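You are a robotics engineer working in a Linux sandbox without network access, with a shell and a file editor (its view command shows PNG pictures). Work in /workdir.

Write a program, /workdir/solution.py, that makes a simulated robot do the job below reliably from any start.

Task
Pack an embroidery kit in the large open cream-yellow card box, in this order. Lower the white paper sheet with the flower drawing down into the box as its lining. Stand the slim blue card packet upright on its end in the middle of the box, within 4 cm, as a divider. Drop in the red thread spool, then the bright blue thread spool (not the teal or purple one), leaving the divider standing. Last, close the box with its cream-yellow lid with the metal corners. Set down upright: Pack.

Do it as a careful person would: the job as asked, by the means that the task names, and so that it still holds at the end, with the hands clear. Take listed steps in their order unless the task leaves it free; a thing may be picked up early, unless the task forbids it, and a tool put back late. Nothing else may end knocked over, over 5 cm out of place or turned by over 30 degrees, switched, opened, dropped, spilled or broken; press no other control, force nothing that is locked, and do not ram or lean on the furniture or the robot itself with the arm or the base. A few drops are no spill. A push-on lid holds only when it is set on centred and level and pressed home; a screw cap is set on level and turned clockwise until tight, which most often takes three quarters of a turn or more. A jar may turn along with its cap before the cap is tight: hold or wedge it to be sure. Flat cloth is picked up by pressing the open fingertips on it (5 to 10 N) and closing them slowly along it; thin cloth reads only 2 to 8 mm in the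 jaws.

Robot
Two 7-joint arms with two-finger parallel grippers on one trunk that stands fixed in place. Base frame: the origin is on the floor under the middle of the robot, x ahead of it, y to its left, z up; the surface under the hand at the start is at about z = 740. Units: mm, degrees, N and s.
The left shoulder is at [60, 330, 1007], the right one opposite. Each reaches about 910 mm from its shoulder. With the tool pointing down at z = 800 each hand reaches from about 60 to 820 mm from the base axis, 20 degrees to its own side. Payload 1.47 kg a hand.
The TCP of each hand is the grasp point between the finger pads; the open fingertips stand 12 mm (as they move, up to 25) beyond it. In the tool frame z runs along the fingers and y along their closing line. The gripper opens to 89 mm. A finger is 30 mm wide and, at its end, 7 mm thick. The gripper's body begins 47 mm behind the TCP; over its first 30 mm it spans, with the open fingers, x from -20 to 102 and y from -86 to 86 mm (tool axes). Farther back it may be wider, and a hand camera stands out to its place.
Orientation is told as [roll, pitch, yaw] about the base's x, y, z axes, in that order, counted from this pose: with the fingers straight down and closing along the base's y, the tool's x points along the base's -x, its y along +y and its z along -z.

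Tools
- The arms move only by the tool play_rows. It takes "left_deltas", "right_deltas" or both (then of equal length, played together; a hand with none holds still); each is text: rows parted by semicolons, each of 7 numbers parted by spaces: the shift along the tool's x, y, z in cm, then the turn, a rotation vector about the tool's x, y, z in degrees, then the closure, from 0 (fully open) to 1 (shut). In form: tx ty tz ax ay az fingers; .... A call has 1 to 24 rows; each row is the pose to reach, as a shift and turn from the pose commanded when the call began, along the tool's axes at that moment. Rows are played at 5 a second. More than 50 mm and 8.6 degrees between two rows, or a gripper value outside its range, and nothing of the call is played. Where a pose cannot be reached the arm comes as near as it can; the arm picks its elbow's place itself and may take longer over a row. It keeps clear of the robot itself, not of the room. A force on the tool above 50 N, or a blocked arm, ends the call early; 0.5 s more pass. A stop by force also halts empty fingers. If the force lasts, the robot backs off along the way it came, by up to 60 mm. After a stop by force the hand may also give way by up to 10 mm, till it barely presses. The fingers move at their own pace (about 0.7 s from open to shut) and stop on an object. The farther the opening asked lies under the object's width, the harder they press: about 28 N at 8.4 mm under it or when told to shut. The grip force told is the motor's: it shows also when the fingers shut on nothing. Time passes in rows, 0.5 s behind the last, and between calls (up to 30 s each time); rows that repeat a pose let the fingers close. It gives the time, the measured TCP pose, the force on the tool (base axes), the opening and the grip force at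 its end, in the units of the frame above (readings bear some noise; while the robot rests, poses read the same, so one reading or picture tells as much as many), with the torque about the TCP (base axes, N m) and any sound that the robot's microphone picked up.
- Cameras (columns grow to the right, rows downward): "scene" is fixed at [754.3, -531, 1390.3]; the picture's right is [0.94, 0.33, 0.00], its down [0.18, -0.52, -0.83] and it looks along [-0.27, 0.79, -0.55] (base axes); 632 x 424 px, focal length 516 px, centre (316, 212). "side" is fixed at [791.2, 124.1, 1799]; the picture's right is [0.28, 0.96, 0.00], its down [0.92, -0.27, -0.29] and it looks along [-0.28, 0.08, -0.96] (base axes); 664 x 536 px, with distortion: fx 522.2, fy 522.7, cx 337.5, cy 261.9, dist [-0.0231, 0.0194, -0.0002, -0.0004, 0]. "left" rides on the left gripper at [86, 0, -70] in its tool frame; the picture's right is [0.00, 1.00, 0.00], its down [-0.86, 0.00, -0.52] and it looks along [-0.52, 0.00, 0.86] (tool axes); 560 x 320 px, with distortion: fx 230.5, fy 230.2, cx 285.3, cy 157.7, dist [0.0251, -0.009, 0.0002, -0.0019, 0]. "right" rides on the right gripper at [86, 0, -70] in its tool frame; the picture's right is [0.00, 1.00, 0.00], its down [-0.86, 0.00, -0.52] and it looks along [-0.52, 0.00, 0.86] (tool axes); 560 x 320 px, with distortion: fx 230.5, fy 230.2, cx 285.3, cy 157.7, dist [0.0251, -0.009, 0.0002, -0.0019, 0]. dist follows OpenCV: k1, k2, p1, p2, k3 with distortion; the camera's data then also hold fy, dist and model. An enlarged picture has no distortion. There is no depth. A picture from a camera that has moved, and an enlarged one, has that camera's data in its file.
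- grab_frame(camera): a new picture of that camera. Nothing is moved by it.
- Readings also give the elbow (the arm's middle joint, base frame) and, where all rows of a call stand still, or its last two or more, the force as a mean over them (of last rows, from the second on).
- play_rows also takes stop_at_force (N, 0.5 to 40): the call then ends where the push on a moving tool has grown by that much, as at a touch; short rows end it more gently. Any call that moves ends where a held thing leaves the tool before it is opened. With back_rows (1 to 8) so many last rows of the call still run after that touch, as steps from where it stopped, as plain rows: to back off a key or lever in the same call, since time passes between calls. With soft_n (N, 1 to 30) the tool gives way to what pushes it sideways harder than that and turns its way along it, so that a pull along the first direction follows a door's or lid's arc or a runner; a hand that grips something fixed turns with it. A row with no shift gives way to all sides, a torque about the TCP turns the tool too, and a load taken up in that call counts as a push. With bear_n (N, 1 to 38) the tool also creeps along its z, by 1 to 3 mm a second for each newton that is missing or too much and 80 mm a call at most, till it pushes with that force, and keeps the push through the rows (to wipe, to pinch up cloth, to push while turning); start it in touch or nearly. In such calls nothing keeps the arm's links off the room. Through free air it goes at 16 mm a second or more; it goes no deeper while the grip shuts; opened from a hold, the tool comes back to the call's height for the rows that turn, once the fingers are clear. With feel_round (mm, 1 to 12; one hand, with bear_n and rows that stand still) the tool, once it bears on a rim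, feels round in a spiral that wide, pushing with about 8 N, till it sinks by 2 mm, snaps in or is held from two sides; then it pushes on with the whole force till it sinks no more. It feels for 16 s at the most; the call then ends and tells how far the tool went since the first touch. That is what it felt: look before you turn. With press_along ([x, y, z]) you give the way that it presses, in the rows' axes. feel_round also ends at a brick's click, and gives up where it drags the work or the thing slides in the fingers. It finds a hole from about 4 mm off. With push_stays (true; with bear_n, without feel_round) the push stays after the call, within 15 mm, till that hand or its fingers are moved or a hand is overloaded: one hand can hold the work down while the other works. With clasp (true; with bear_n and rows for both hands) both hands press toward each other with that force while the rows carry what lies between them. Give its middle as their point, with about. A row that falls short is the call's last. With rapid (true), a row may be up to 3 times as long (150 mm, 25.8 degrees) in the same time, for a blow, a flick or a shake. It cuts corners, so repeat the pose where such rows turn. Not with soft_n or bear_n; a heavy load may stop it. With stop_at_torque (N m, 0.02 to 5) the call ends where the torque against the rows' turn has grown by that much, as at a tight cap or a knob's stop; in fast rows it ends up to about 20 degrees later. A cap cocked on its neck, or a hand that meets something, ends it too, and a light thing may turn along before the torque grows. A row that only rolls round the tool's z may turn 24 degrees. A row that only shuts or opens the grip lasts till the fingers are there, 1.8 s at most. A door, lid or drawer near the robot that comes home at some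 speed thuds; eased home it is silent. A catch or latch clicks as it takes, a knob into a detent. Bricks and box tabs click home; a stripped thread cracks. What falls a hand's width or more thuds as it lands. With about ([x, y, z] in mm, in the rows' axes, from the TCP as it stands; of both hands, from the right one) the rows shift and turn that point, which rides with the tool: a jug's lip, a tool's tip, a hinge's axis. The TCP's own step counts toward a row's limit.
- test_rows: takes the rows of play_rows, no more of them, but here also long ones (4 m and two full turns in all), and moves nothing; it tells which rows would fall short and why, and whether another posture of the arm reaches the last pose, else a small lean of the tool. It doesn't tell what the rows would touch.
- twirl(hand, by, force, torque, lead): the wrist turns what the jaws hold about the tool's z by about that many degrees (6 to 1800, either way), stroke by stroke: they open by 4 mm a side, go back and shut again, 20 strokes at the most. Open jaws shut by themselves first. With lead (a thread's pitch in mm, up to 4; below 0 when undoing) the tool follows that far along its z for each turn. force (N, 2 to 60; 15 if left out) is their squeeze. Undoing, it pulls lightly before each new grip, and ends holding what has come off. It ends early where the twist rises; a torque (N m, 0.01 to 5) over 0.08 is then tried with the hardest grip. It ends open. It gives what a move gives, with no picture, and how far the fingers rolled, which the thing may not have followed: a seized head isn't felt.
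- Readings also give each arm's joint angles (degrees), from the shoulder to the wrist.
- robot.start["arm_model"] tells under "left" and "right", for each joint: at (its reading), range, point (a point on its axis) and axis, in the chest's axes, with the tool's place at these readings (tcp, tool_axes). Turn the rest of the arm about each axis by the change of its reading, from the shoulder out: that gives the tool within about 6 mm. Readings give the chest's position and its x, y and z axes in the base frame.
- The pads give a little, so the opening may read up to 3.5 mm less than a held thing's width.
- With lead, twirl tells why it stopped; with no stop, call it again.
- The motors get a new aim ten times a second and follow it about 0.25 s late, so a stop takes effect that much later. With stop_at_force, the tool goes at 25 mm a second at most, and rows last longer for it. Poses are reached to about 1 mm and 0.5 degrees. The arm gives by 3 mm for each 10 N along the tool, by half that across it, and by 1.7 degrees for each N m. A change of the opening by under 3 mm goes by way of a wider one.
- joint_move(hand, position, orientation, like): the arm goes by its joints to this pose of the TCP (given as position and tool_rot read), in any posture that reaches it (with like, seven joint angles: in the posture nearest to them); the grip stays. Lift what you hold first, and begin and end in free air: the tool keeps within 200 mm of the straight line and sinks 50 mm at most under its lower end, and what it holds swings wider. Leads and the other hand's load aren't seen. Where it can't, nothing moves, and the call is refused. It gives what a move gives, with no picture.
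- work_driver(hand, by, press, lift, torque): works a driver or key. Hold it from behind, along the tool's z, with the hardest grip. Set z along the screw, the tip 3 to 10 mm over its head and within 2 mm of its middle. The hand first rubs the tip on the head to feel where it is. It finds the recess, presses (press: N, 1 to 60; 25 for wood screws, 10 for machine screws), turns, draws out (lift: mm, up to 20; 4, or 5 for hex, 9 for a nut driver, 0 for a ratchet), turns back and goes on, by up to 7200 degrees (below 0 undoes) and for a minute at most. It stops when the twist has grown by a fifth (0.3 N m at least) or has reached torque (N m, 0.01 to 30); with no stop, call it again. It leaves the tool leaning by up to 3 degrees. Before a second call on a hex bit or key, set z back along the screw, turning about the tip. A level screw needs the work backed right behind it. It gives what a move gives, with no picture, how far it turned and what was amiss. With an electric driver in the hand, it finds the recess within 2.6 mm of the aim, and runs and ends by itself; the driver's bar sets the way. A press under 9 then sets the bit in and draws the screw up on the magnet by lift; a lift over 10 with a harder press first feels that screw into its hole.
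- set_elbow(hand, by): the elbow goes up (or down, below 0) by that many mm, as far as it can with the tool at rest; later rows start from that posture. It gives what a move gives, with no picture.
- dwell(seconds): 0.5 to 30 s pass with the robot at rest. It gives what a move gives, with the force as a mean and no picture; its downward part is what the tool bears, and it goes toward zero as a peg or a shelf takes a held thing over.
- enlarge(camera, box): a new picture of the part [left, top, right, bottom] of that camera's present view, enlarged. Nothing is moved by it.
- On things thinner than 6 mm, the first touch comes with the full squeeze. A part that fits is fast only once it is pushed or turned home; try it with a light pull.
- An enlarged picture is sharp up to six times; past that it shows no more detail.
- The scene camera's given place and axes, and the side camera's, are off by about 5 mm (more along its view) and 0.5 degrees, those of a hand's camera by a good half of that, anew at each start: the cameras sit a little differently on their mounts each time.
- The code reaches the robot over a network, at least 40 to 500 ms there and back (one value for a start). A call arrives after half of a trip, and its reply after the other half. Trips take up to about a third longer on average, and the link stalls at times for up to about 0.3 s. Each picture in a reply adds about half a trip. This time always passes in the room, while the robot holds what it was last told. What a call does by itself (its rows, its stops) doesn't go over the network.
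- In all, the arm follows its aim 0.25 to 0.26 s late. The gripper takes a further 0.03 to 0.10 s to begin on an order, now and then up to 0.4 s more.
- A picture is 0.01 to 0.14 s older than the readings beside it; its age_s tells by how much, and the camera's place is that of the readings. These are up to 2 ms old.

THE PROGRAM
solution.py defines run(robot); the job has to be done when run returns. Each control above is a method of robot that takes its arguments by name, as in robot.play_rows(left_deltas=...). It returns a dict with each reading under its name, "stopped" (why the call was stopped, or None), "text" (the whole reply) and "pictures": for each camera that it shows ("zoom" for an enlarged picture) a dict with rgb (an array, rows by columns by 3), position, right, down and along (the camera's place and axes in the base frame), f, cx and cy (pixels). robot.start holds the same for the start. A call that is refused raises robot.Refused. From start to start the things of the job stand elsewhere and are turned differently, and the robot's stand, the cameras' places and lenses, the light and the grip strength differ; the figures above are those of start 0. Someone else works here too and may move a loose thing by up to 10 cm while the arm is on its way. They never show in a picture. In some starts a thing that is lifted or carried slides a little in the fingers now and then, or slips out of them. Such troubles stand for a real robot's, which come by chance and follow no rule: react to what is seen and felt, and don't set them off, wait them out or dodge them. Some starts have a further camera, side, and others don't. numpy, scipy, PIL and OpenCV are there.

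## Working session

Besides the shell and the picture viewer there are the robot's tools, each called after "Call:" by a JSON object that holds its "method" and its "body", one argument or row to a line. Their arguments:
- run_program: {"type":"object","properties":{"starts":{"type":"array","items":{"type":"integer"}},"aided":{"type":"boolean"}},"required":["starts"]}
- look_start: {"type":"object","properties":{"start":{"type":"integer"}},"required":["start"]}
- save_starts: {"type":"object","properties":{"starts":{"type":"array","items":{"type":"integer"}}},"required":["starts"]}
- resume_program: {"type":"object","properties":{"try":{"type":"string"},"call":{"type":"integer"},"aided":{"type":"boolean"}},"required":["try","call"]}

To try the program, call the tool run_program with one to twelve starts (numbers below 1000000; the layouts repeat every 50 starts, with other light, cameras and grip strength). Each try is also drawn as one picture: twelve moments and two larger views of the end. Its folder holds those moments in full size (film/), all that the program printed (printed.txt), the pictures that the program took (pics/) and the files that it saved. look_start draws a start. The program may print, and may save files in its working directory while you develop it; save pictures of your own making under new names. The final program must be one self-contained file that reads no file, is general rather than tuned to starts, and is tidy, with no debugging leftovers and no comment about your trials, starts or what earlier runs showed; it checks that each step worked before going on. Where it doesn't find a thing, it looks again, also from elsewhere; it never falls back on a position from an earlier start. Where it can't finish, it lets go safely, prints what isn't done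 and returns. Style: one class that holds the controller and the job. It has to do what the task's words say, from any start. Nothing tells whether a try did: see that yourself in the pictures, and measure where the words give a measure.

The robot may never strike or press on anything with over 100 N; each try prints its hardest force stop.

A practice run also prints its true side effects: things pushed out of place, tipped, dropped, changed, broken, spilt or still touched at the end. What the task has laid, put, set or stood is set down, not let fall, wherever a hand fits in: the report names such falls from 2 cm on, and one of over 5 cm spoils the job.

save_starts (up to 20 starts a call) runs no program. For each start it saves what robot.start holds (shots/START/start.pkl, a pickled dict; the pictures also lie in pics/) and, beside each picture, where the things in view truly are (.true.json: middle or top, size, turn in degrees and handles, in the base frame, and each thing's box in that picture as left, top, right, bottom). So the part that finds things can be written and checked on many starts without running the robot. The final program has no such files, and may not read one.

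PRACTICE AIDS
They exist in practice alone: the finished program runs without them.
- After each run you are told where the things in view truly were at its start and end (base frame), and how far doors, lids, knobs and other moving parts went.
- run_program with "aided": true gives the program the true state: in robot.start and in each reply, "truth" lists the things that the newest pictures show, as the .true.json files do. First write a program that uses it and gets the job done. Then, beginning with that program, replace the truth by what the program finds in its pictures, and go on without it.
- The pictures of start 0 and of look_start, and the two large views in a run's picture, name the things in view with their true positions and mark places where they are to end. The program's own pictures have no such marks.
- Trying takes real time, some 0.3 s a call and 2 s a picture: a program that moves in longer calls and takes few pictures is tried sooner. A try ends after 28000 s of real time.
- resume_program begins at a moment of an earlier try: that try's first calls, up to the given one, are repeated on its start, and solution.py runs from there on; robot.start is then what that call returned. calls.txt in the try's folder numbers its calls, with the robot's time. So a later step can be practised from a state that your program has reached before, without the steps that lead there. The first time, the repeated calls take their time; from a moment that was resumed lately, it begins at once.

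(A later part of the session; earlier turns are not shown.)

Call:
{"method": "run_program", "body": {
  "starts": [72,73,74,75,76,77,78,79,80,81,83,84],
  "aided": true
}}

```text
start 72: the program ran to its end; ended at 239 s after 107 calls; force stops 0; side effects: none; picture: runs/052_start72/film.png
truly, at the start (base frame, mm): pattern sheet middle [430.0, 200.0, 740.0]; cream storage box middle [698.0, 75.0, 802.0], turned 168.0 degrees; bead pack middle [502.0, 465.0, 795.0], turned -145.0 degrees; cream storage box top [698.0, 75.0, 744.0], turned 168.0 degrees; thread spool middle [400.0, 350.0, 755.0], turned -105.0 degrees; thread spool middle [400.0, 430.0, 755.0], turned -105.0 degrees; cream storage box lid middle [380.0, -100.0, 835.0], turned 0.0 degrees; archive box lid middle [380.0, -100.0, 806.0], turned 0.0 degrees; archive box middle [380.0, -100.0, 778.0], turned 0.0 degrees; lint roller middle [560.0, 610.0, 766.0], turned -85.0 degrees; sponge middle [650.0, 560.0, 756.0]
truly, at the end (base frame, mm): pattern sheet middle [699.0, 86.0, 749.0]; cream storage box middle [698.0, 75.0, 802.0], turned 168.0 degrees; bead pack middle [696.0, 60.0, 799.0], turned -12.0 degrees; cream storage box top [698.0, 75.0, 744.0], turned 168.0 degrees; thread spool middle [400.0, 350.0, 755.0], turned -105.0 degrees; thread spool middle [400.0, 430.0, 755.0], turned -105.0 degrees; cream storage box lid middle [380.0, -100.0, 835.0], turned 0.0 degrees; lint roller middle [560.0, 610.0, 766.0], turned -85.0 degrees; sponge middle [650.0, 560.0, 756.0]
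truly, parts that move: teal iron dial turns from 0 (shut) to 270 (open) degrees: 0 at the start, 0 to 0 on the way, 0 at the end
landed [498. 242. 750.] [ 230. -122.  -52.] tilt 90
end [ -2. -15.  -3.] tilt 0 sheet [  2.  10. -58.] 24.0 {'sheet': 1, 'packet': 3}
The kit is packed and the box is closed.

start 73: the program ran to its end; ended at 277 s after 130 calls; force stops 0; side effects: none; picture: runs/052_start73/film.png
truly, at the start (base frame, mm): pattern sheet middle [380.0, 300.0, 740.0]; cream storage box middle [639.0, 251.0, 802.0], turned 88.0 degrees; bead pack middle [302.0, 361.0, 795.0], turned 106.0 degrees; cream storage box top [639.0, 251.0, 744.0], turned 88.0 degrees; thread spool middle [350.0, 450.0, 755.0], turned -105.0 degrees; thread spool middle [350.0, 530.0, 755.0], turned -105.0 degrees; cream storage box lid middle [330.0, 0.0, 835.0], turned 0.0 degrees; archive box lid middle [330.0, 0.0, 806.0], turned 0.0 degrees; lint roller middle [510.0, 710.0, 766.0], turned -85.0 degrees; archive box middle [330.0, 0.0, 778.0], turned 0.0 degrees; sponge middle [600.0, 660.0, 756.0]
truly, at the end (base frame, mm): pattern sheet middle [639.0, 262.0, 752.0]; cream storage box middle [639.0, 251.0, 802.0], turned 88.0 degrees; bead pack middle [653.0, 251.0, 799.0], turned -92.0 degrees; cream storage box top [639.0, 251.0, 744.0], turned 88.0 degrees; thread spool middle [350.0, 450.0, 755.0], turned -105.0 degrees; thread spool middle [350.0, 530.0, 755.0], turned -105.0 degrees; cream storage box lid middle [330.0, 0.0, 835.0], turned 0.0 degrees; lint roller middle [510.0, 710.0, 766.0], turned -85.0 degrees
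truly, parts that move: teal iron dial turns from 0 (shut) to 270 (open) degrees: 0 at the start, 0 to 0 on the way, 0 at the end
landed [466. 401. 762.] [144. 178. -40.] tilt 90
end [14.  0. -3.] tilt 0 sheet [  4.  12. -58.] 44.0 {'sheet': 1, 'packet': 3}
The kit is packed and the box is closed.

start 74: the program ran to its end; ended at 261 s after 101 calls; force stops 0; side effects: none; picture: runs/052_start74/film.png
truly, at the start (base frame, mm): pattern sheet middle [430.0, 250.0, 740.0]; cream storage box middle [690.0, 170.0, 802.0], turned 0.0 degrees; bead pack middle [519.0, 483.0, 795.0], turned -117.0 degrees; cream storage box top [690.0, 170.0, 744.0], turned 0.0 degrees; thread spool middle [400.0, 400.0, 755.0], turned -105.0 degrees; thread spool middle [400.0, 480.0, 755.0], turned -105.0 degrees; cream storage box lid middle [380.0, -50.0, 835.0], turned 0.0 degrees; archive box lid middle [380.0, -50.0, 806.0], turned 0.0 degrees; archive box middle [380.0, -50.0, 778.0], turned 0.0 degrees
truly, at the end (base frame, mm): pattern sheet middle [678.0, 170.0, 750.0]; cream storage box middle [690.0, 170.0, 802.0], turned 0.0 degrees; bead pack middle [690.0, 155.0, 800.0], turned 0.0 degrees; cream storage box top [690.0, 170.0, 744.0], turned 0.0 degrees; thread spool middle [400.0, 400.0, 755.0], turned -105.0 degrees; thread spool middle [400.0, 480.0, 755.0], turned -105.0 degrees; cream storage box lid middle [380.0, -50.0, 835.0], turned 0.0 degrees; lint roller middle [560.0, 660.0, 766.0], turned -85.0 degrees
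truly, parts that move: teal iron dial turns from 0 (shut) to 270 (open) degrees: 0 at the start, 0 to 0 on the way, 0 at the end
landed [632. 403. 750.] [-58. 233. -52.] tilt 90
end [  0. -15.  -2.] tilt 0 sheet [-12.  -2. -58.] 37.0 {'sheet': 1, 'packet': 3}
The kit is packed and the box is closed.

start 75: the program ran to its end; ended at 267 s after 117 calls; force stops 0; side effects: none; picture: runs/052_start75/film.png
truly, at the start (base frame, mm): pattern sheet middle [380.0, 300.0, 740.0]; cream storage box middle [631.0, 185.0, 802.0], turned 85.0 degrees; bead pack middle [465.0, 464.0, 795.0], turned -135.0 degrees; cream storage box top [631.0, 185.0, 744.0], turned 85.0 degrees; thread spool middle [350.0, 450.0, 755.0], turned -105.0 degrees; thread spool middle [350.0, 530.0, 755.0], turned -105.0 degrees; cream storage box lid middle [330.0, 0.0, 835.0], turned 0.0 degrees; archive box lid middle [330.0, 0.0, 806.0], turned 0.0 degrees; archive box middle [330.0, 0.0, 778.0], turned 0.0 degrees
truly, at the end (base frame, mm): pattern sheet middle [629.0, 167.0, 749.0]; cream storage box middle [631.0, 185.0, 802.0], turned 85.0 degrees; bead pack middle [645.0, 180.0, 799.0], turned 169.0 degrees; cream storage box top [631.0, 185.0, 744.0], turned 85.0 degrees; thread spool middle [350.0, 450.0, 755.0], turned -105.0 degrees; thread spool middle [350.0, 530.0, 755.0], turned -105.0 degrees; cream storage box lid middle [330.0, 0.0, 835.0], turned 0.0 degrees; lint roller middle [510.0, 710.0, 766.0], turned -85.0 degrees
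truly, parts that move: teal iron dial turns from 0 (shut) to 270 (open) degrees: 0 at the start, 0 to 0 on the way, 0 at the end
landed [607. 398. 762.] [210.  42. -40.] tilt 90
end [14. -5. -3.] tilt 1 sheet [  0. -18. -58.] 29.0 {'sheet': 1, 'packet': 4}
The kit is packed and the box is closed.

start 76: the program ran to its end; ended at 327 s after 130 calls; force stops 0; side effects: bead pack was dropped, not set down; bead pack was let fall 15 cm into its place; picture: runs/052_start76/film.png
truly, at the start (base frame, mm): pattern sheet middle [480.0, 250.0, 740.0]; cream storage box middle [740.0, 170.0, 802.0], turned 0.0 degrees; bead pack middle [415.0, 545.0, 795.0], turned 114.0 degrees; cream storage box top [740.0, 170.0, 744.0], turned 0.0 degrees; thread spool middle [450.0, 400.0, 755.0], turned -105.0 degrees; thread spool middle [450.0, 480.0, 755.0], turned -105.0 degrees; cream storage box lid middle [430.0, -50.0, 835.0], turned 0.0 degrees; archive box lid middle [430.0, -50.0, 806.0], turned 0.0 degrees; archive box middle [430.0, -50.0, 778.0], turned 0.0 degrees
truly, at the end (base frame, mm): pattern sheet middle [727.0, 174.0, 750.0]; cream storage box middle [740.0, 170.0, 802.0], turned 0.0 degrees; bead pack middle [737.0, 156.0, 799.0], turned -180.0 degrees; cream storage box top [740.0, 170.0, 744.0], turned 0.0 degrees; thread spool middle [450.0, 400.0, 755.0], turned -105.0 degrees; thread spool middle [450.0, 480.0, 755.0], turned -105.0 degrees; cream storage box lid middle [430.0, -50.0, 835.0], turned 0.0 degrees; lint roller middle [610.0, 660.0, 766.0], turned -85.0 degrees
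truly, parts that move: teal iron dial turns from 0 (shut) to 270 (open) degrees: 0 at the start, 0 to 0 on the way, 0 at the end
landed [784. 113. 766.] [ 44. -57. -36.] tilt 90
end [ -3. -14.  -3.] tilt 0 sheet [-12.   2. -58.] 38.0 {'sheet': 1, 'packet': 4}
The kit is packed and the box is closed.

start 77: the program ran to its end; ended at 469 s after 179 calls; force stops 0; side effects: none; picture: runs/052_start77/film.png
truly, at the start (base frame, mm): pattern sheet middle [480.0, 200.0, 740.0]; cream storage box middle [740.0, 120.0, 802.0], turned 0.0 degrees; bead pack middle [519.0, 537.0, 795.0], turned -46.0 degrees; cream storage box top [740.0, 120.0, 744.0], turned 0.0 degrees; thread spool middle [450.0, 350.0, 755.0], turned -105.0 degrees; thread spool middle [450.0, 430.0, 755.0], turned -105.0 degrees; cream storage box lid middle [430.0, -100.0, 835.0], turned 0.0 degrees; archive box lid middle [430.0, -100.0, 806.0], turned 0.0 degrees; lint roller middle [610.0, 610.0, 766.0], turned -85.0 degrees; archive box middle [430.0, -100.0, 778.0], turned 0.0 degrees
truly, at the end (base frame, mm): pattern sheet middle [727.0, 132.0, 748.0]; cream storage box middle [740.0, 120.0, 802.0], turned 0.0 degrees; bead pack middle [741.0, 112.0, 799.0], turned -179.0 degrees; cream storage box top [740.0, 120.0, 744.0], turned 0.0 degrees; thread spool middle [450.0, 350.0, 755.0], turned -105.0 degrees; thread spool middle [450.0, 430.0, 755.0], turned -105.0 degrees; cream storage box lid middle [430.0, -100.0, 835.0], turned 0.0 degrees; lint roller middle [610.0, 610.0, 766.0], turned -85.0 degrees
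truly, parts that move: teal iron dial turns from 0 (shut) to 270 (open) degrees: 0 at the start, 0 to 0 on the way, 0 at the end
landed [608. 396. 762.] [-132.  276.  -40.] tilt 90
end [ 1. -8. -3.] tilt 0 sheet [-13.  11. -58.] 22.0 {'sheet': 1, 'packet': 6}
The kit is packed and the box is closed.

start 78: the program ran to its end; ended at 214 s after 108 calls; force stops 0; side effects: none; picture: runs/052_start78/film.png
truly, at the start (base frame, mm): pattern sheet middle [380.0, 250.0, 740.0]; cream storage box middle [640.0, 170.0, 802.0], turned 0.0 degrees; bead pack middle [269.0, 490.0, 795.0], turned -36.0 degrees; cream storage box top [640.0, 170.0, 744.0], turned 0.0 degrees; thread spool middle [350.0, 400.0, 755.0], turned -105.0 degrees; thread spool middle [350.0, 480.0, 755.0], turned -105.0 degrees; cream storage box lid middle [330.0, -50.0, 835.0], turned 0.0 degrees; archive box lid middle [330.0, -50.0, 806.0], turned 0.0 degrees; archive box middle [330.0, -50.0, 778.0], turned 0.0 degrees
truly, at the end (base frame, mm): pattern sheet middle [630.0, 172.0, 747.0]; cream storage box middle [641.0, 171.0, 802.0], turned 0.0 degrees; bead pack middle [639.0, 159.0, 799.0], turned 0.0 degrees; cream storage box top [641.0, 171.0, 744.0], turned 0.0 degrees; thread spool middle [350.0, 400.0, 755.0], turned -105.0 degrees; thread spool middle [350.0, 480.0, 755.0], turned -105.0 degrees; cream storage box lid middle [330.0, -50.0, 835.0], turned 0.0 degrees; lint roller middle [510.0, 660.0, 766.0], turned -85.0 degrees; sponge middle [600.0, 610.0, 756.0]
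truly, parts that move: teal iron dial turns from 0 (shut) to 270 (open) degrees: 0 at the start, 0 to 0 on the way, 0 at the end
landed [584. 212. 799.] [-57.  41.  -3.] tilt 1
end [ -2. -12.  -3.] tilt 0 sheet [-11.   0. -58.] 17.0 {'sheet': 1, 'packet': 2}
The kit is packed and the box is closed.

start 79: the program ran to its end; ended at 302 s after 135 calls; force stops 0; side effects: bead pack was dropped, not set down; bead pack was let fall 14 cm into its place; picture: runs/052_start79/film.png
truly, at the start (base frame, mm): pattern sheet middle [480.0, 300.0, 740.0]; cream storage box middle [740.0, 220.0, 802.0], turned 0.0 degrees; bead pack middle [642.0, 439.0, 795.0], turned -141.0 degrees; cream storage box top [740.0, 220.0, 744.0], turned 0.0 degrees; thread spool middle [450.0, 450.0, 755.0], turned -105.0 degrees; thread spool middle [450.0, 530.0, 755.0], turned -105.0 degrees; cream storage box lid middle [430.0, 0.0, 835.0], turned 0.0 degrees; archive box lid middle [430.0, 0.0, 806.0], turned 0.0 degrees; archive box middle [430.0, 0.0, 778.0], turned 0.0 degrees
truly, at the end (base frame, mm): pattern sheet middle [708.0, 227.0, 749.0]; cream storage box middle [740.0, 220.0, 802.0], turned 0.0 degrees; bead pack middle [743.0, 204.0, 799.0], turned 0.0 degrees; cream storage box top [740.0, 220.0, 744.0], turned 0.0 degrees; thread spool middle [450.0, 450.0, 755.0], turned -105.0 degrees; thread spool middle [450.0, 530.0, 755.0], turned -105.0 degrees; cream storage box lid middle [430.0, 0.0, 835.0], turned 0.0 degrees
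truly, parts that move: teal iron dial turns from 0 (shut) to 270 (open) degrees: 0 at the start, 0 to 0 on the way, 0 at the end
landed [779. 295. 758.] [ 39.  75. -44.] tilt 91
end [  3. -16.  -3.] tilt 0 sheet [-33.   5. -58.] 34.0 {'sheet': 1, 'packet': 4}
The kit is packed and the box is closed.

start 80: the program ran to its end; ended at 285 s after 129 calls; force stops 0; side effects: none; picture: runs/052_start80/film.png
truly, at the start (base frame, mm): pattern sheet middle [430.0, 200.0, 740.0]; cream storage box middle [690.0, 120.0, 802.0], turned 0.0 degrees; bead pack middle [545.0, 195.0, 795.0], turned 89.0 degrees; cream storage box top [690.0, 120.0, 744.0], turned 0.0 degrees; thread spool middle [400.0, 350.0, 755.0], turned -105.0 degrees; thread spool middle [400.0, 430.0, 755.0], turned -105.0 degrees; cream storage box lid middle [380.0, -100.0, 835.0], turned 0.0 degrees; archive box lid middle [380.0, -100.0, 806.0], turned 0.0 degrees; archive box middle [380.0, -100.0, 778.0], turned 0.0 degrees
truly, at the end (base frame, mm): pattern sheet middle [714.0, 94.0, 755.0]; cream storage box middle [690.0, 120.0, 802.0], turned 0.0 degrees; bead pack middle [688.0, 102.0, 800.0], turned 179.0 degrees; cream storage box top [690.0, 120.0, 744.0], turned 0.0 degrees; thread spool middle [400.0, 350.0, 755.0], turned -105.0 degrees; thread spool middle [400.0, 430.0, 755.0], turned -105.0 degrees; cream storage box lid middle [380.0, -100.0, 835.0], turned 0.0 degrees; lint roller middle [560.0, 610.0, 766.0], turned -85.0 degrees; sponge middle [650.0, 560.0, 756.0]
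truly, parts that move: teal iron dial turns from 0 (shut) to 270 (open) degrees: 0 at the start, 0 to 0 on the way, 0 at the end
landed [667. 178. 754.] [-23.  58. -48.] tilt 90
end [ -2. -18.  -2.] tilt 2 sheet [ 20. -34. -58.] 59.0 {'sheet': 1, 'packet': 4}
The kit is packed and the box is closed.

start 81: the program ran to its end; ended at 180 s after 78 calls; force stops 0; side effects: none; picture: runs/052_start81/film.png
truly, at the start (base frame, mm): pattern sheet middle [430.0, 300.0, 740.0]; cream storage box middle [693.0, 194.0, 802.0], turned 96.0 degrees; bead pack middle [341.0, 510.0, 795.0], turned -95.0 degrees; cream storage box top [693.0, 194.0, 744.0], turned 96.0 degrees; thread spool middle [400.0, 450.0, 755.0], turned -105.0 degrees; thread spool middle [400.0, 530.0, 755.0], turned -105.0 degrees; cream storage box lid middle [380.0, 0.0, 835.0], turned 0.0 degrees; archive box lid middle [380.0, 0.0, 806.0], turned 0.0 degrees; archive box middle [380.0, 0.0, 778.0], turned 0.0 degrees
truly, at the end (base frame, mm): pattern sheet middle [695.0, 175.0, 750.0]; cream storage box middle [693.0, 194.0, 802.0], turned 96.0 degrees; bead pack middle [707.0, 195.0, 799.0], turned -84.0 degrees; cream storage box top [693.0, 194.0, 744.0], turned 96.0 degrees; thread spool middle [400.0, 450.0, 755.0], turned -105.0 degrees; thread spool middle [400.0, 530.0, 755.0], turned -105.0 degrees; cream storage box lid middle [380.0, 0.0, 835.0], turned 0.0 degrees; lint roller middle [560.0, 710.0, 766.0], turned -85.0 degrees
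truly, parts that move: teal iron dial turns from 0 (shut) to 270 (open) degrees: 0 at the start, 0 to 0 on the way, 0 at the end
landed [511. 347. 795.] [171. 165.  -7.] tilt 0
end [14.  1. -3.] tilt 0 sheet [  4. -19. -58.] 31.0 {'sheet': 1, 'packet': 2}
The kit is packed and the box is closed.

start 83: the program ran to its end; ended at 342 s after 131 calls; force stops 0; side effects: none; picture: runs/052_start83/film.png
truly, at the start (base frame, mm): pattern sheet middle [430.0, 250.0, 740.0]; cream storage box middle [690.0, 121.0, 802.0], turned -97.0 degrees; bead pack middle [601.0, 440.0, 795.0], turned 35.0 degrees; cream storage box top [690.0, 121.0, 744.0], turned -97.0 degrees; thread spool middle [400.0, 400.0, 755.0], turned -105.0 degrees; thread spool middle [400.0, 480.0, 755.0], turned -105.0 degrees; cream storage box lid middle [380.0, -50.0, 835.0], turned 0.0 degrees; archive box lid middle [380.0, -50.0, 806.0], turned 0.0 degrees; archive box middle [380.0, -50.0, 778.0], turned 0.0 degrees; lint roller middle [560.0, 660.0, 766.0], turned -85.0 degrees
truly, at the end (base frame, mm): pattern sheet middle [688.0, 102.0, 747.0]; cream storage box middle [690.0, 121.0, 802.0], turned -97.0 degrees; bead pack middle [705.0, 117.0, 799.0], turned -87.0 degrees; cream storage box top [690.0, 121.0, 744.0], turned -97.0 degrees; thread spool middle [400.0, 400.0, 755.0], turned -105.0 degrees; thread spool middle [400.0, 480.0, 755.0], turned -105.0 degrees; cream storage box lid middle [380.0, -50.0, 835.0], turned 0.0 degrees; lint roller middle [560.0, 660.0, 766.0], turned -85.0 degrees
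truly, parts that move: teal iron dial turns from 0 (shut) to 270 (open) degrees: 0 at the start, 0 to 0 on the way, 0 at the end
landed [752. 151. 766.] [-37.  58. -36.] tilt 90
end [15. -4. -3.] tilt 0 sheet [ -0. -20. -58.] 20.0 {'sheet': 1, 'packet': 4}
The kit is packed and the box is closed.

start 84: the program ran to its end; ended at 293 s after 139 calls; force stops 0; side effects: none; picture: runs/052_start84/film.png
truly, at the start (base frame, mm): pattern sheet middle [380.0, 300.0, 740.0]; cream storage box middle [666.0, 186.0, 802.0], turned -176.0 degrees; bead pack middle [438.0, 657.0, 795.0], turned 4.0 degrees; cream storage box top [666.0, 186.0, 744.0], turned -176.0 degrees; thread spool middle [350.0, 450.0, 755.0], turned -105.0 degrees; thread spool middle [350.0, 530.0, 755.0], turned -105.0 degrees; cream storage box lid middle [330.0, 0.0, 835.0], turned 0.0 degrees; archive box lid middle [330.0, 0.0, 806.0], turned 0.0 degrees; archive box middle [330.0, 0.0, 778.0], turned 0.0 degrees; lint roller middle [510.0, 710.0, 766.0], turned -85.0 degrees
truly, at the end (base frame, mm): pattern sheet middle [652.0, 183.0, 748.0]; cream storage box middle [666.0, 186.0, 802.0], turned -176.0 degrees; bead pack middle [669.0, 172.0, 799.0], turned 3.0 degrees; cream storage box top [666.0, 186.0, 744.0], turned -176.0 degrees; thread spool middle [350.0, 450.0, 755.0], turned -105.0 degrees; thread spool middle [350.0, 530.0, 755.0], turned -105.0 degrees; cream storage box lid middle [330.0, 0.0, 835.0], turned 0.0 degrees; lint roller middle [510.0, 710.0, 766.0], turned -85.0 degrees
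truly, parts that move: teal iron dial turns from 0 (shut) to 270 (open) degrees: 0 at the start, 0 to 0 on the way, 0 at the end
landed [468. 454. 762.] [ 179. -281.  -40.] tilt 90
end [  3. -14.  -3.] tilt 0 sheet [-14.  -4. -58.] 24.0 {'sheet': 1, 'packet': 4}
The kit is packed and the box is closed.
```

```bash
cd /workdir && for s in 76 83; do echo == $s; sed -n '/DROPPED/,$p' runs/052_start$s/log.txt | grep -v "see box\|^ *~\|^ *self\.\|redness\|look at\|lined" | sed 's/ cpu.*//' | cut -c1-140 | tr -s ' ' | head -75; done; grep -l "ELBOW\|SETBACK" runs/052*/log.txt
```

```text
== 76
 141.2 #54 DROPPED
 144.8 #57 see packet [11] [790.1 103.4 799. ] 127 m 0.79 s 1.0 err [ 6.1 -9.6 33. -3.1]
 151.4 #60 see packet [cross] [782.5 112.9 766. ] 128 m 0.83 s 1.0 err [-1.5 -0.1 0. -1.9] top [ 0.6 -0.8 -0. ]
 151.4 #60 DONE ['sheet'] [ 52 20 -13 107 -70 48 112]
 151.4 #60 plan grasp the packet [769.3 129.7 778.6] head 128 lean 20 gap 56.0 cost 72.59 room 20.41
 161.9 #64 see packet [13] [785.6 114. 766. ] 128 m 0.83 s 1.0 err [ 1.6 1. 0. -1.9]
 173.8 #67 TRUE sheet [727.8 172. 744. ] 87.3 tilt 39.0
 173.8 #67 TRUE packet [786. 114. 766.] 23.0 tilt 90
 175.3 #68 TRUE packet [786. 114. 766.] 30.0 tilt 90
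 178.5 #69 TRUE packet [788. 114. 975.] 105.0 tilt 89
 178.5 #69 plan set the packet down [493.7 237.7 786.6] head -40 lean 20 gap 0 cost -11.91 room 15.08
 184.2 #70 TRUE packet [476. 252. 973.] -178.0 tilt 90
 185.6 #71 TRUE packet [476. 252. 940.] -170.0 tilt 91
 191.2 #72 TRUE packet [476. 252. 821.] -174.0 tilt 91
 194.1 #73 TRUE packet [477. 251. 771.] 150.0 tilt 91
 196.7 #74 TRUE packet [477. 252. 762.] 150.0 tilt 90
 196.7 #74 stop stopped in row 8 (left hand): the force on the tool changed by as much [494.5 238.1 777.5] [-0.5 -0.4 1. ] open 19.7
 197.9 #75 TRUE packet [477. 251. 762.] 146.0 tilt 90
 200.9 #76 TRUE packet [478. 251. 762.] 42.0 tilt 90
 208.2 #80 see packet [14] [471.1 250.3 762. ] -36 m 0.79 s 0.64 err [ -6.9 -0.7 0. -78.1]
 214.0 #83 see packet [cross] [476.5 249.9 762. ] -40 m 0.74 s 1.0 err [ -1.5 -1.1 0. -81.7] top [-0.8 0.6 -0. ]
 214.0 #83 DONE ['sheet'] [ 23 0 44 136 -50 82 141]
 214.0 #83 plan grasp the packet [445.2 276. 771.6] head 140 lean 35 gap 56.0 cost 1.59 room 28.67
 223.9 #87 see packet [16] [479.1 251.7 762. ] -40 m 0.88 s 1.0 err [ 1.1 0.7 0. -82.4]
 235.4 #90 TRUE packet [479. 253. 762.] 50.0 tilt 90
 239.8 #92 TRUE packet [483. 251. 982.] 41.0 tilt 90
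 239.8 #92 plan set the packet down [471.1 244.2 847.7] head 50 lean 55 gap 0 cost 0.7 room 33.56
 243.9 #93 TRUE packet [474. 252. 950.] -130.0 tilt 0
 245.1 #94 TRUE packet [476. 250. 913.] -130.0 tilt 0
 250.4 #95 TRUE packet [476. 252. 809.] -130.0 tilt 0
 253.7 #96 TRUE packet [477. 249. 795.] -130.0 tilt 0
 253.7 #96 stop stopped in row 12 (left hand): the force on the tool changed by as muc [471.9 242.4 835.2] [-0.3 -0.5 0.5] open 19.6
 264.8 #102 MISS packet [17]
 269.6 #105 see packet [18] [474.5 248.8 795. ] 50 m 0.88 s 1.0 err [-2.5 -0.2 0. 0.4]
 275.6 #109 see packet [cross] [474.9 249.4 795. ] 50 m 0.81 s 1.0 err [-2.1 0.4 0. 0.3] top [0. 0. 1.]
 275.6 #109 DONE ['sheet'] [ 15 -64 -64 163 4 48 -86]
 275.6 #109 plan grasp the packet [473.8 248. 833. ] head 50 lean 10 gap 56.0 cost 0.69 room 78.09
 284.9 #113 see packet [20] [476.1 247. 795. ] 50 m 0.88 s 1.0 err [-0.9 -2. 0. 0.5]
 299.7 #118 TRUE packet [478. 247. 952.] -129.0 tilt 0
 299.7 #118 plan set the packet down [735.8 156.4 849. ] head 0 lean 10 gap 0 cost 0.0 room 62.28
 302.9 #119 TRUE packet [739. 156. 950.] 180.0 tilt 0
 304.8 #121 TRUE packet [738. 157. 914.] -180.0 tilt 0
 309.9 #122 TRUE packet [738. 155. 810.] 180.0 tilt 0
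 312.9 #123 TRUE packet [738. 156. 799.] 180.0 tilt 0
 312.9 #123 stop stopped in row 10 (left hand): the force on the tool changed by as muc [734.9 155.8 838.4] [-0.1 0.6 0.1] open 19.6
 322.4 #129 see packet [22] [734.6 155.1 799. ] 1 m 0.84 s 1.0 err [-2.4 -0.9 0. 0.7]
 322.4 #129 DONE ['packet', 'sheet'] [ -8 18 28 78 -11 65 6]
== 83
 132.7 #47 DROPPED
 136.1 #50 see packet [10] [754.3 151. 766. ] 156 m 0.72 s 1.0 err [ 2.3 0. 0. -89.6]
 142.4 #53 see packet [cross] [753.3 150.3 766. ] 157 m 0.72 s 1.0 err [ 1.3 -0.7 0. -89. ] top [ 0.9 -0.4 -0. ]
 142.4 #53 DONE ['sheet'] [ 50 38 -6 83 -57 73 116]
 142.4 #53 plan grasp the packet [783.2 137.6 778.6] head 157 lean 20 gap 36.0 cost 107.7 room 4.99
 153.1 #57 MISS packet [12]
 163.3 #61 see packet [13] [752.9 150.2 766. ] -24 m 0.87 s 1.0 err [ 0.9 -0.8 0. -89.6]
 182.4 #67 TRUE packet [751. 150. 766.] -103.0 tilt 90
 187.0 #69 TRUE packet [752. 150. 980.] -102.0 tilt 90
 187.0 #69 plan set the packet down [408.4 274.2 786.6] head -47 lean 20 gap 0 cost -11.96 room 37.29
 192.7 #70 TRUE packet [495. 245. 984.] 28.0 tilt 98
 194.4 #71 TRUE packet [431. 250. 979.] 33.0 tilt 90
 195.8 #72 TRUE packet [432. 250. 942.] 72.0 tilt 90
 201.5 #73 TRUE packet [432. 249. 825.] 65.0 tilt 90
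 204.4 #74 TRUE packet [431. 249. 775.] 8.0 tilt 90
 207.5 #75 TRUE packet [432. 249. 762.] -3.0 tilt 90
 207.5 #75 stop stopped in row 11 (left hand): the force on the tool changed by as muc [409. 274.1 773.2] [-0.3 -0.1 0. ] open 19.4
 208.8 #76 TRUE packet [432. 249. 762.] 3.0 tilt 90
 211.4 #77 TRUE packet [432. 249. 762.] -137.0 tilt 90
 218.6 #81 see packet [14] [427.3 247.1 762. ] -222 m 0.82 s 0.55 err [ -4.7 -1.9 0. -84.9]
 224.7 #84 see packet [cross] [433.3 248.7 762. ] -47 m 0.67 s 1.0 err [ 1.3 -0.3 0. 89.9] top [-0.7 0.7 -0. ]
 224.7 #84 DONE ['sheet'] [ 8 -9 65 140 -41 80 138]
 224.7 #84 plan grasp the packet [405.6 278.6 771.6] head 133 lean 35 gap 56.0 cost 1.93 room 29.91
 233.6 #88 see packet [16] [433.5 249. 762. ] -47 m 0.89 s 1.0 err [ 1.5 0. 0. -89.7]
 248.9 #93 TRUE packet [435. 250. 982.] -145.0 tilt 90
 248.9 #93 plan set the packet down [423.6 243.8 847.7] head 43 lean 55 gap 0 cost 1.05 room 39.84
 252.9 #94 TRUE packet [430. 250. 949.] 43.0 tilt 0
 254.2 #95 TRUE packet [430. 250. 914.] 43.0 tilt 0
 259.4 #96 TRUE packet [431. 251. 809.] 43.0 tilt 0
 262.8 #97 TRUE packet [431. 250. 795.] 43.0 tilt 0
 262.8 #97 stop stopped in row 12 (left hand): the force on the tool changed by as muc [423.7 243.8 834.3] [ 0.1 -0.2 0.9] open 19.5
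 273.6 #103 MISS packet [17]
 279.1 #106 see packet [18] [431.2 249.2 795. ] 43 m 0.9 s 1.0 err [ 0.2 -1.8 0. 0.4]
 286.5 #110 see packet [cross] [431.3 249.2 795. ] 44 m 0.79 s 1.0 err [ 0.3 -1.8 0. 0.6] top [0. 0. 1.]
 286.5 #110 DONE ['sheet'] [ 38 -54 -78 141 4 67 -100]
 286.5 #110 plan grasp the packet [430.7 248.6 833. ] head 44 lean 5 gap 56.0 cost 0.33 room 60.73
 296.3 #114 see packet [20] [431.3 248.3 795. ] 43 m 0.82 s 1.0 err [ 0.3 -2.7 0. 0.2]
 307.2 #117 TRUE packet [433. 249. 795.] 43.0 tilt 0
 311.1 #119 TRUE packet [432. 249. 952.] 43.0 tilt 0
 311.1 #119 plan set the packet down [705.7 118.8 849. ] head -87 lean 5 gap 0 cost 0.16 room 57.89
 315.7 #120 TRUE packet [708. 115. 953.] -87.0 tilt 3
 317.7 #122 TRUE packet [706. 116. 916.] -87.0 tilt 0
 323.0 #123 TRUE packet [705. 116. 811.] -87.0 tilt 0
 326.2 #124 TRUE sheet [689.5 101.2 744. ] 79.08 tilt 20.0
 326.2 #124 TRUE packet [705. 116. 799.] -87.0 tilt 0
 326.2 #124 stop stopped in row 11 (left hand): the force on the tool changed by as muc [704.3 118.6 837.3] [-0.1 -0.2 1.5] open 19.6
 337.2 #130 see packet [22] [708. 115.1 799. ] -88 m 0.77 s 1.0 err [ 3. -1.9 0. -1.2]
 337.2 #130 DONE ['packet', 'sheet'] [15 10 4 87 -1 62 0]
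runs/052_start75/log.txt
runs/052_start76/log.txt
runs/052_start77/log.txt
runs/052_start84/log.txt
```

```bash
cd /workdir; ls; wc -l src/*.py; cat src/00_head.py src/10_arm.py
```

```text
S.pkl
base.py
dev_aided.py
dev_log.py
dev_x1.py
e1.py
e2.py
e3.py
e4.py
e5.py
e6.py
e7.py
e8.py
e9.py
ed.py
exp1.py
exp2.py
exp3.py
exp4.py
exp5.py
exp6.py
exp7.py
exp8.py
ink.npy
kin.py
m.png
mk.py
mont.py
mounts.pkl
mv.py
p1.py
p10.py
p11.py
p12.py
p2.py
p2.txt
p3.py
p4.py
p5.py
p6.py
p7.py
p8.py
p9.py
ph.py
pics
pl.py
q1.py
q10.py
q11.py
q12.py
q13.py
q14.py
q15.py
q16.py
q17.py
q2.py
q3.py
q4.py
q5.py
q6.py
q7.py
q8.py
q9.pkl
q9.py
runs
shots
show.py
sl.py
sm.py
solution.py
src
src_v1
src_v2
src_v3
st.py
start0
startid.py
summ.py
sv.py
t1.py
t2.py
t3.py
t4.py
t5.py
t6.py
tile.py
x1.py
x10.py
x11.py
x12.py
x13.py
x14.py
x15.py
x2.py
x3.py
x4.py
x5.py
x6.py
x7.py
x8.py
x9.py
  115 src/00_head.py
  217 src/10_arm.py
  258 src/15_vision.py
  131 src/20_eye.py
  296 src/30_job.py
  173 src/40_lid.py
   75 src/50_run.py
 1265 total
"""Packs an embroidery kit: lining sheet, divider, red spool, blue spool, lid.

Lengths are in mm, angles in degrees, forces in N, all in the base frame.
A pose is a position and a rotation matrix. The left hand places the contents;
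both hands clasp the lid between them.
"""
from contextlib import suppress
from itertools import product
from types import SimpleNamespace as Record

import cv2
import numpy as np
from scipy.ndimage import map_coordinates
from scipy.optimize import least_squares, minimize
from scipy.spatial.transform import Rotation

UP = np.array([0.0, 0.0, 1.0])
DOWNWARD = np.diag([1.0, -1.0, -1.0])


def vec(*values):
    return np.array(values, float)


def unit(v):
    return v / max(np.linalg.norm(v), 1e-9)


def turned(rotation_vector):
    return Rotation.from_rotvec(rotation_vector, degrees=True).as_matrix()


def yawed(angle):
    c, s = np.cos(np.radians(angle)), np.sin(np.radians(angle))
    return np.array([[c, -s, 0.0], [s, c, 0.0], [0.0, 0.0, 1.0]])


def azimuth(v):
    return np.degrees(np.arctan2(v[1], v[0]))


def wrapped(angle, period=360):
    return (angle + period / 2) % period - period / 2


def excess(value, limit, scale):
    """A cost that is zero up to the limit and grows with the square beyond it."""
    return (max(value - limit, 0.0) / scale) ** 2


class KitPacker:
    """The controller and the job."""

    HANDS = ("left", "right")
    TABLE = 740.0
    FLOOR = 744.0
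    RIM = 864.0
    WALL = 3.0
    TRAVEL = 990.0
    OPEN = 89.0
    REACH = 628.0
    SQUEEZE = 22.0
    CLASP_GAP = 64.0
    LINING_GAP = 44.0
    LARGE = ("box", "lid")
    SPOOLS = ("red spool", "blue spool")
    CONTENTS = ("sheet", "packet") + SPOOLS
    SIZE = {
        "box": vec(230, 299, 124),
        "lid": vec(238, 307, 32),
        "sheet": vec(105, 148, 1),
        "packet": vec(44, 20, 110),
        "red spool": vec(56, 30, 30),
        "blue spool": vec(56, 30, 30),
    }
    # The space that a held thing may fill, along the tool's axes.
    BULK = {
        "sheet": ((-52, 52), (-15, 85), (10, 120)),
        "packet": ((-50, 25), (-22, 22), (-15, 95)),
        "red spool": ((-30, 30), (-15, 15), (-8, 28)),
        "blue spool": ((-30, 30), (-15, 15), (-8, 28)),
    }
    CAMERA = vec(86, 0, -70)
    MOUNT_PLAY = vec(3, 3, 6, 0.3, 0.3, 0.3)
    THREAD = {"red spool": (22.5, 14.0), "blue spool": (21.5, 11.3)}
    # The least match of an outline (for the sheet, of its drawing) that counts as seeing the thing.
    CONVINCING = {"box": 0.48, "lid": 0.48, "sheet": 0.5, "packet": 0.67, "red spool": 0.67, "blue spool": 0.67}
    # Hue, its tolerance, and the least saturation.
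    COLOUR = {"packet": (181, 31, 0.21), "red spool": (4, 10, 0.36), "blue spool": (223, 11, 0.25)}

    def __init__(self, robot):
        self.robot = robot
        self.state = dict(robot.start)
        self.gap = {hand: self.OPEN for hand in self.HANDS}
        chest = np.array(robot.start["chest position"], float)
        self.shoulder = {hand: chest + robot.start["arm_model"][hand]["point"][0] for hand in self.HANDS}
        self.white = {hand: (0, np.ones(3)) for hand in self.HANDS}
        self.mount = {hand: np.zeros(6) for hand in self.HANDS}
        self.tolerance = 4.0
        self.convincing = dict(self.CONVINCING)
        self.things = {}
        self.sightings = []
        self.spare_place = None
        self.packet_top = UP
        self.fold = vec(0, 999)
        self.carrying = None
        self.overhang = 1
        self.slipped = False
        self.clasp = None
        self.seated = False
        self.chosen = None
        self.shunned = []
        self.attempts = {}
        self.done = set()

    # ------------------------------------------------------------------ the arms

    def call(self, control, **arguments):
        reply = getattr(self.robot, control)(**arguments)
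        self.state.update(reply)
        return reply

    def pose(self, hand):
        turn = Rotation.from_euler("xyz", self.state[hand + "_tool_rot"], degrees=True).as_matrix()
        return np.array(self.state[hand + "_position"], float), turn @ yawed(180) @ DOWNWARD

    def force(self, hand):
        return np.array(self.state[hand + "_ft_force"], float)

    @staticmethod
    def tool(heading, pitch=0.0):
        """Fingers down, the camera's side facing the heading, the fingers pitched toward that side."""
        return yawed(heading) @ DOWNWARD @ turned([0, pitch, 0])

    @staticmethod
    def lean_and_heading(R):
        """Splits a tool rotation into its lean from the vertical (a rotation vector) and its heading."""
        axis = np.cross(-UP, R[:, 2])
        lean = unit(axis) * np.degrees(np.arctan2(np.linalg.norm(axis), -R[2, 2]))
        return lean, azimuth(turned(-lean) @ R[:, 0])

    def posture(self, hand, p, R):
        """Shoulder-to-wrist distance, wrist roll and wrist bend at a pose, with the elbow up."""
        upper, fore, kink = 297.7, 351.2, np.radians(12.75)
        z = R[:, 2]
        flange = p - 247 * z - self.shoulder[hand]
        forearm = unit(flange)
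        for _ in range(4):
            offset = unit(forearm - (forearm @ z) * z)
            wrist = flange - 76 * offset
            distance = np.linalg.norm(wrist)
            line = wrist / distance
            dip = kink + np.arccos(np.clip((fore**2 + distance**2 - upper**2) / (2 * fore * distance), -1, 1))
            forearm = line * np.cos(dip) + unit(line[2] * line - UP) * np.sin(dip)
        return distance, azimuth(offset @ R), np.degrees(np.arccos(np.clip(forearm @ z, -1, 1)))

    def strain(self, hand, p, R):
        """A cost that grows as a pose nears the arm's limits."""
        distance, roll, bend = self.posture(hand, p, R)
        return (excess(distance, 600, 10) + excess(distance, 636, 1) + excess(-distance, -260, 15)
                + excess(abs(roll), 135, 10) + excess(abs(roll), 166, 1) + excess(-bend, -22, 5))

    def within_reach(self, hand, p, R):
        """The rotation, leaned away from the shoulder as far as it takes to reach the position."""
        axis = unit(np.cross(p - self.shoulder[hand], UP))
        for lean in range(45):
            leaned = turned(axis * lean) @ R
            if self.posture(hand, p, leaned)[0] <= self.REACH:
                break
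        return leaned

    def line(self, hand, p, R, gap, step):
        """Rows from the present pose to another one, turning the way that the wrist's range allows."""
        p0, R0 = self.pose(hand)
        lean0, heading0 = self.lean_and_heading(R0)
        lean, heading = self.lean_and_heading(R)
        turn = wrapped(heading - heading0)
        if abs(turn) > 5 or np.linalg.norm((p - p0)[:2]) > 50:
            roll = self.state[hand + "_joint angles"][6] * (1 if hand == "left" else -1)
            roll += turn - wrapped(azimuth(p - self.shoulder[hand]) - azimuth(p0 - self.shoulder[hand]))
            turn += 360 * round((self.posture(hand, p, R)[1] - roll) / 360)
        count = max(np.linalg.norm(p - p0) / step, np.hypot(turn, np.linalg.norm(lean - lean0)) / 7.5, 1)
        return [(p0 + (p - p0) * k, turned(lean0 + (lean - lean0) * k) @ self.tool(heading0 + turn * k), gap)
                for k in np.linspace(0, 1, int(np.ceil(count)) + 1)[1:]]

    def play(self, rows, pivot=None, **options):
        """Plays (position, rotation, opening) rows for each hand given; tells why the call stopped.

        With a pivot, the positions are those of that point, which rides with both hands.
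        """
        if pivot is not None:
            p, R = self.pose("right")
            options["about"] = [float(value) for value in (pivot - p) @ R]
        for hand, poses in rows.items():
            p0, R0 = self.pose(hand)
            p0 = p0 if pivot is None else pivot
            options[hand + "_deltas"] = ";".join(
                " ".join("%.4f" % value for value in (
                    *((p - p0) @ R0 / 10), *Rotation.from_matrix(R0.T @ R).as_rotvec(degrees=True),
                    1 - gap / self.OPEN))
                for p, R, gap in poses)
            self.gap[hand] = poses[-1][2]
        stopped = self.call("play_rows", **options)["stopped"]
        self.slipped |= "left the tool" in (stopped or "")
        return stopped

    def move(self, goals, gap=None, step=40.0, **options):
        """Moves the hands straight to their (position, rotation) goals; tells why they stopped short."""
        for _ in range(6):
            rows = {hand: self.line(hand, p, R, self.gap[hand] if gap is None else gap, step)
                    for hand, (p, R) in goals.items()}
            count = max(map(len, rows.values()))
            stopped = self.play({hand: (poses + poses[-1:] * count)[:min(count, 24)]
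                                 for hand, poses in rows.items()}, **options)
            if stopped:
                return stopped
            if count <= 24:
                short = [hand for hand in goals if np.linalg.norm(self.pose(hand)[0] - goals[hand][0]) >= 6]
                if not short:
                    return None
                with suppress(self.robot.Refused):
                    self.call("set_elbow", hand=short[0], by=150)
        raise RuntimeError("an arm cannot reach where it has to go")

    def go(self, p, R=None, hand="left", **options):
        return self.move({hand: (p, self.pose(hand)[1] if R is None else R)}, **options)

    def grip(self, gap, rows=1, hand="left"):
        """Brings the fingers to an opening in so many rows, with the hand at rest."""
        p, R = self.pose(hand)
        self.play({hand: [(p, R, g) for g in np.linspace(self.gap[hand], gap, rows + 1)[1:]] + [(p, R, gap)]})

    def headroom(self):
        """The height at which the hand and what hangs from it pass over everything."""
        return self.TRAVEL + 25 * (self.carrying == "sheet")

    def rise(self, height=None, hand="left", **options):
        (p, R), height = self.pose(hand), height or self.headroom()
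        if p[2] < height - 5:
            p[2] = height
            return self.go(p, self.within_reach(hand, p, R), hand, **options)
        return None

    def travel(self, p, R, hand="left", **options):
        """Goes up, across and down to a pose, leaning the tool where the arm is too short otherwise."""
        here = self.pose(hand)[0]
        stopped = None
        if np.linalg.norm((p - here)[:2]) > 30 or (self.pose(hand)[1].T @ R).trace() < 2.8:
            stopped = self.rise(hand=hand, **options)
            if p[2] < self.headroom() and not stopped:
                above = vec(p[0], p[1], self.headroom())
                stopped = self.go(above, self.within_reach(hand, above, R), hand, **options)
        return stopped or self.go(p, self.within_reach(hand, p, R), hand, **options)

    def park(self, hand):
        side = 1 if hand == "left" else -1
        self.travel(vec(430, 440 * side, 1120), self.tool(15 * side, 15), hand, gap=self.OPEN)

    # ------------------------------------------------------------------ room for the hand

    @staticmethod
    def fingertip(gap):
        """How far the fingertips stand beyond the TCP at an opening."""
        return np.interp(gap, [20, 36, 45, 54, 62, 70, 80, 89], [25, 24.4, 23.5, 22.3, 20.8, 18.8, 15.8, 12.2])

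    def depth(self, R, gap):
        """How far the lowest edge of the fingertips lies below the TCP."""
        return -R[2, 2] * self.fingertip(gap) + 15 * abs(R[2, 0])

    def hand_blocks(self, gap):
        """The gripper, its camera and the wrist as blocks of points in the tool frame, the fingers first."""
        tip, knuckle = self.fingertip(gap), gap / 2 + 14
        elbow, low = np.interp(gap, [0, 45, 89], [54, 73, 87]), np.interp(gap, [0, 45, 89], [-32, -40, -50])
        blocks = [(-15, 15, gap / 2, knuckle, -25, tip), (-15, 15, knuckle, (knuckle + elbow) / 2, low, low + 15),
                  (-15, 15, elbow - 1, elbow, low - 40, low), (-38, 38, 0, 53, -150, -47), (-57, -33, 0, 17, -123, -83),
                  (76, 110, 0, 14, -98, -63), (38, 80, 0, 8, -120, -88)]
        return [vec(1, side, 1) * list(product(*(np.linspace(a, b, 2 + int((b - a) / spacing))
                                                 for a, b, spacing in zip(block[::2], block[1::2], (14, 14, 30)))))
                for block in blocks for side in (1, -1)]

    def hand_points(self, gap):
        return np.vstack(self.hand_blocks(gap))

    def corners(self, name, thing):
        return thing.p + np.array(list(product((-0.5, 0.5), repeat=3))) * self.SIZE[name] @ thing.R.T

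    def extent(self, name, direction):
        return np.abs(direction @ self.things[name].R) @ self.SIZE[name]

    def prisms(self, without=(), hollow=False):
        """The known things as upright prisms (middle, turn, half sizes, top); the box solid or as walls."""
        prisms = []
        for name, thing in self.things.items():
            if name in without or name == "sheet":
                continue
            turn = yawed(thing.yaw)
            half = np.abs(turn.T @ thing.R) @ self.SIZE[name] / 2
            if name == "box" and hollow:
                for axis, sign in product((0, 1), (-1, 1)):
                    middle = thing.p + turn[:, axis] * sign * (half[axis] - self.WALL + 200)
                    prisms.append((middle, turn, vec(200, 200), self.RIM))
            else:
                prisms.append((thing.p, turn, half[:2] + (vec(12, 0) if name == "lid" else 0), thing.p[2] + half[2]))
        return prisms

    @staticmethod
    def clearance(points, prisms):
        """The least distance from points to prisms; below zero where they overlap."""
        least = 99.0
        for middle, turn, half, top in prisms:
            beyond = np.column_stack([np.abs((points - middle) @ turn[:, :2]) - half, points[:, 2] - top])
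            distance = np.linalg.norm(np.maximum(beyond, 0), axis=1) + np.minimum(beyond.max(axis=1), 0)
            least = min(least, distance.min())
        return least

    def choose(self, options, prisms, what):
        """The cheapest of some left-hand poses, counting strain, earlier failures and the room for their points."""
        best, least = None, 150.0
        for option in sorted(options, key=lambda option: option.cost):
            if option.cost >= least:
                break
            cost = option.cost + self.strain("left", option.p, option.R) + 40 * sum(
                np.linalg.norm(option.p - p) < 20 and (option.R.T @ R).trace() > 2.9 for p, R in self.shunned)
            if cost < least:
                room = self.clearance(option.p + option.points @ option.R.T, prisms)
                cost += excess(-room, -16, 3) + excess(-room, -6, 0.6)
                if cost < least:
                    best, least = Record(**{**vars(option), "cost": cost, "room": room}), cost
        if best is None:
            raise RuntimeError("the hand has no room to " + what)
        self.chosen = best.p, best.R
        return best
```

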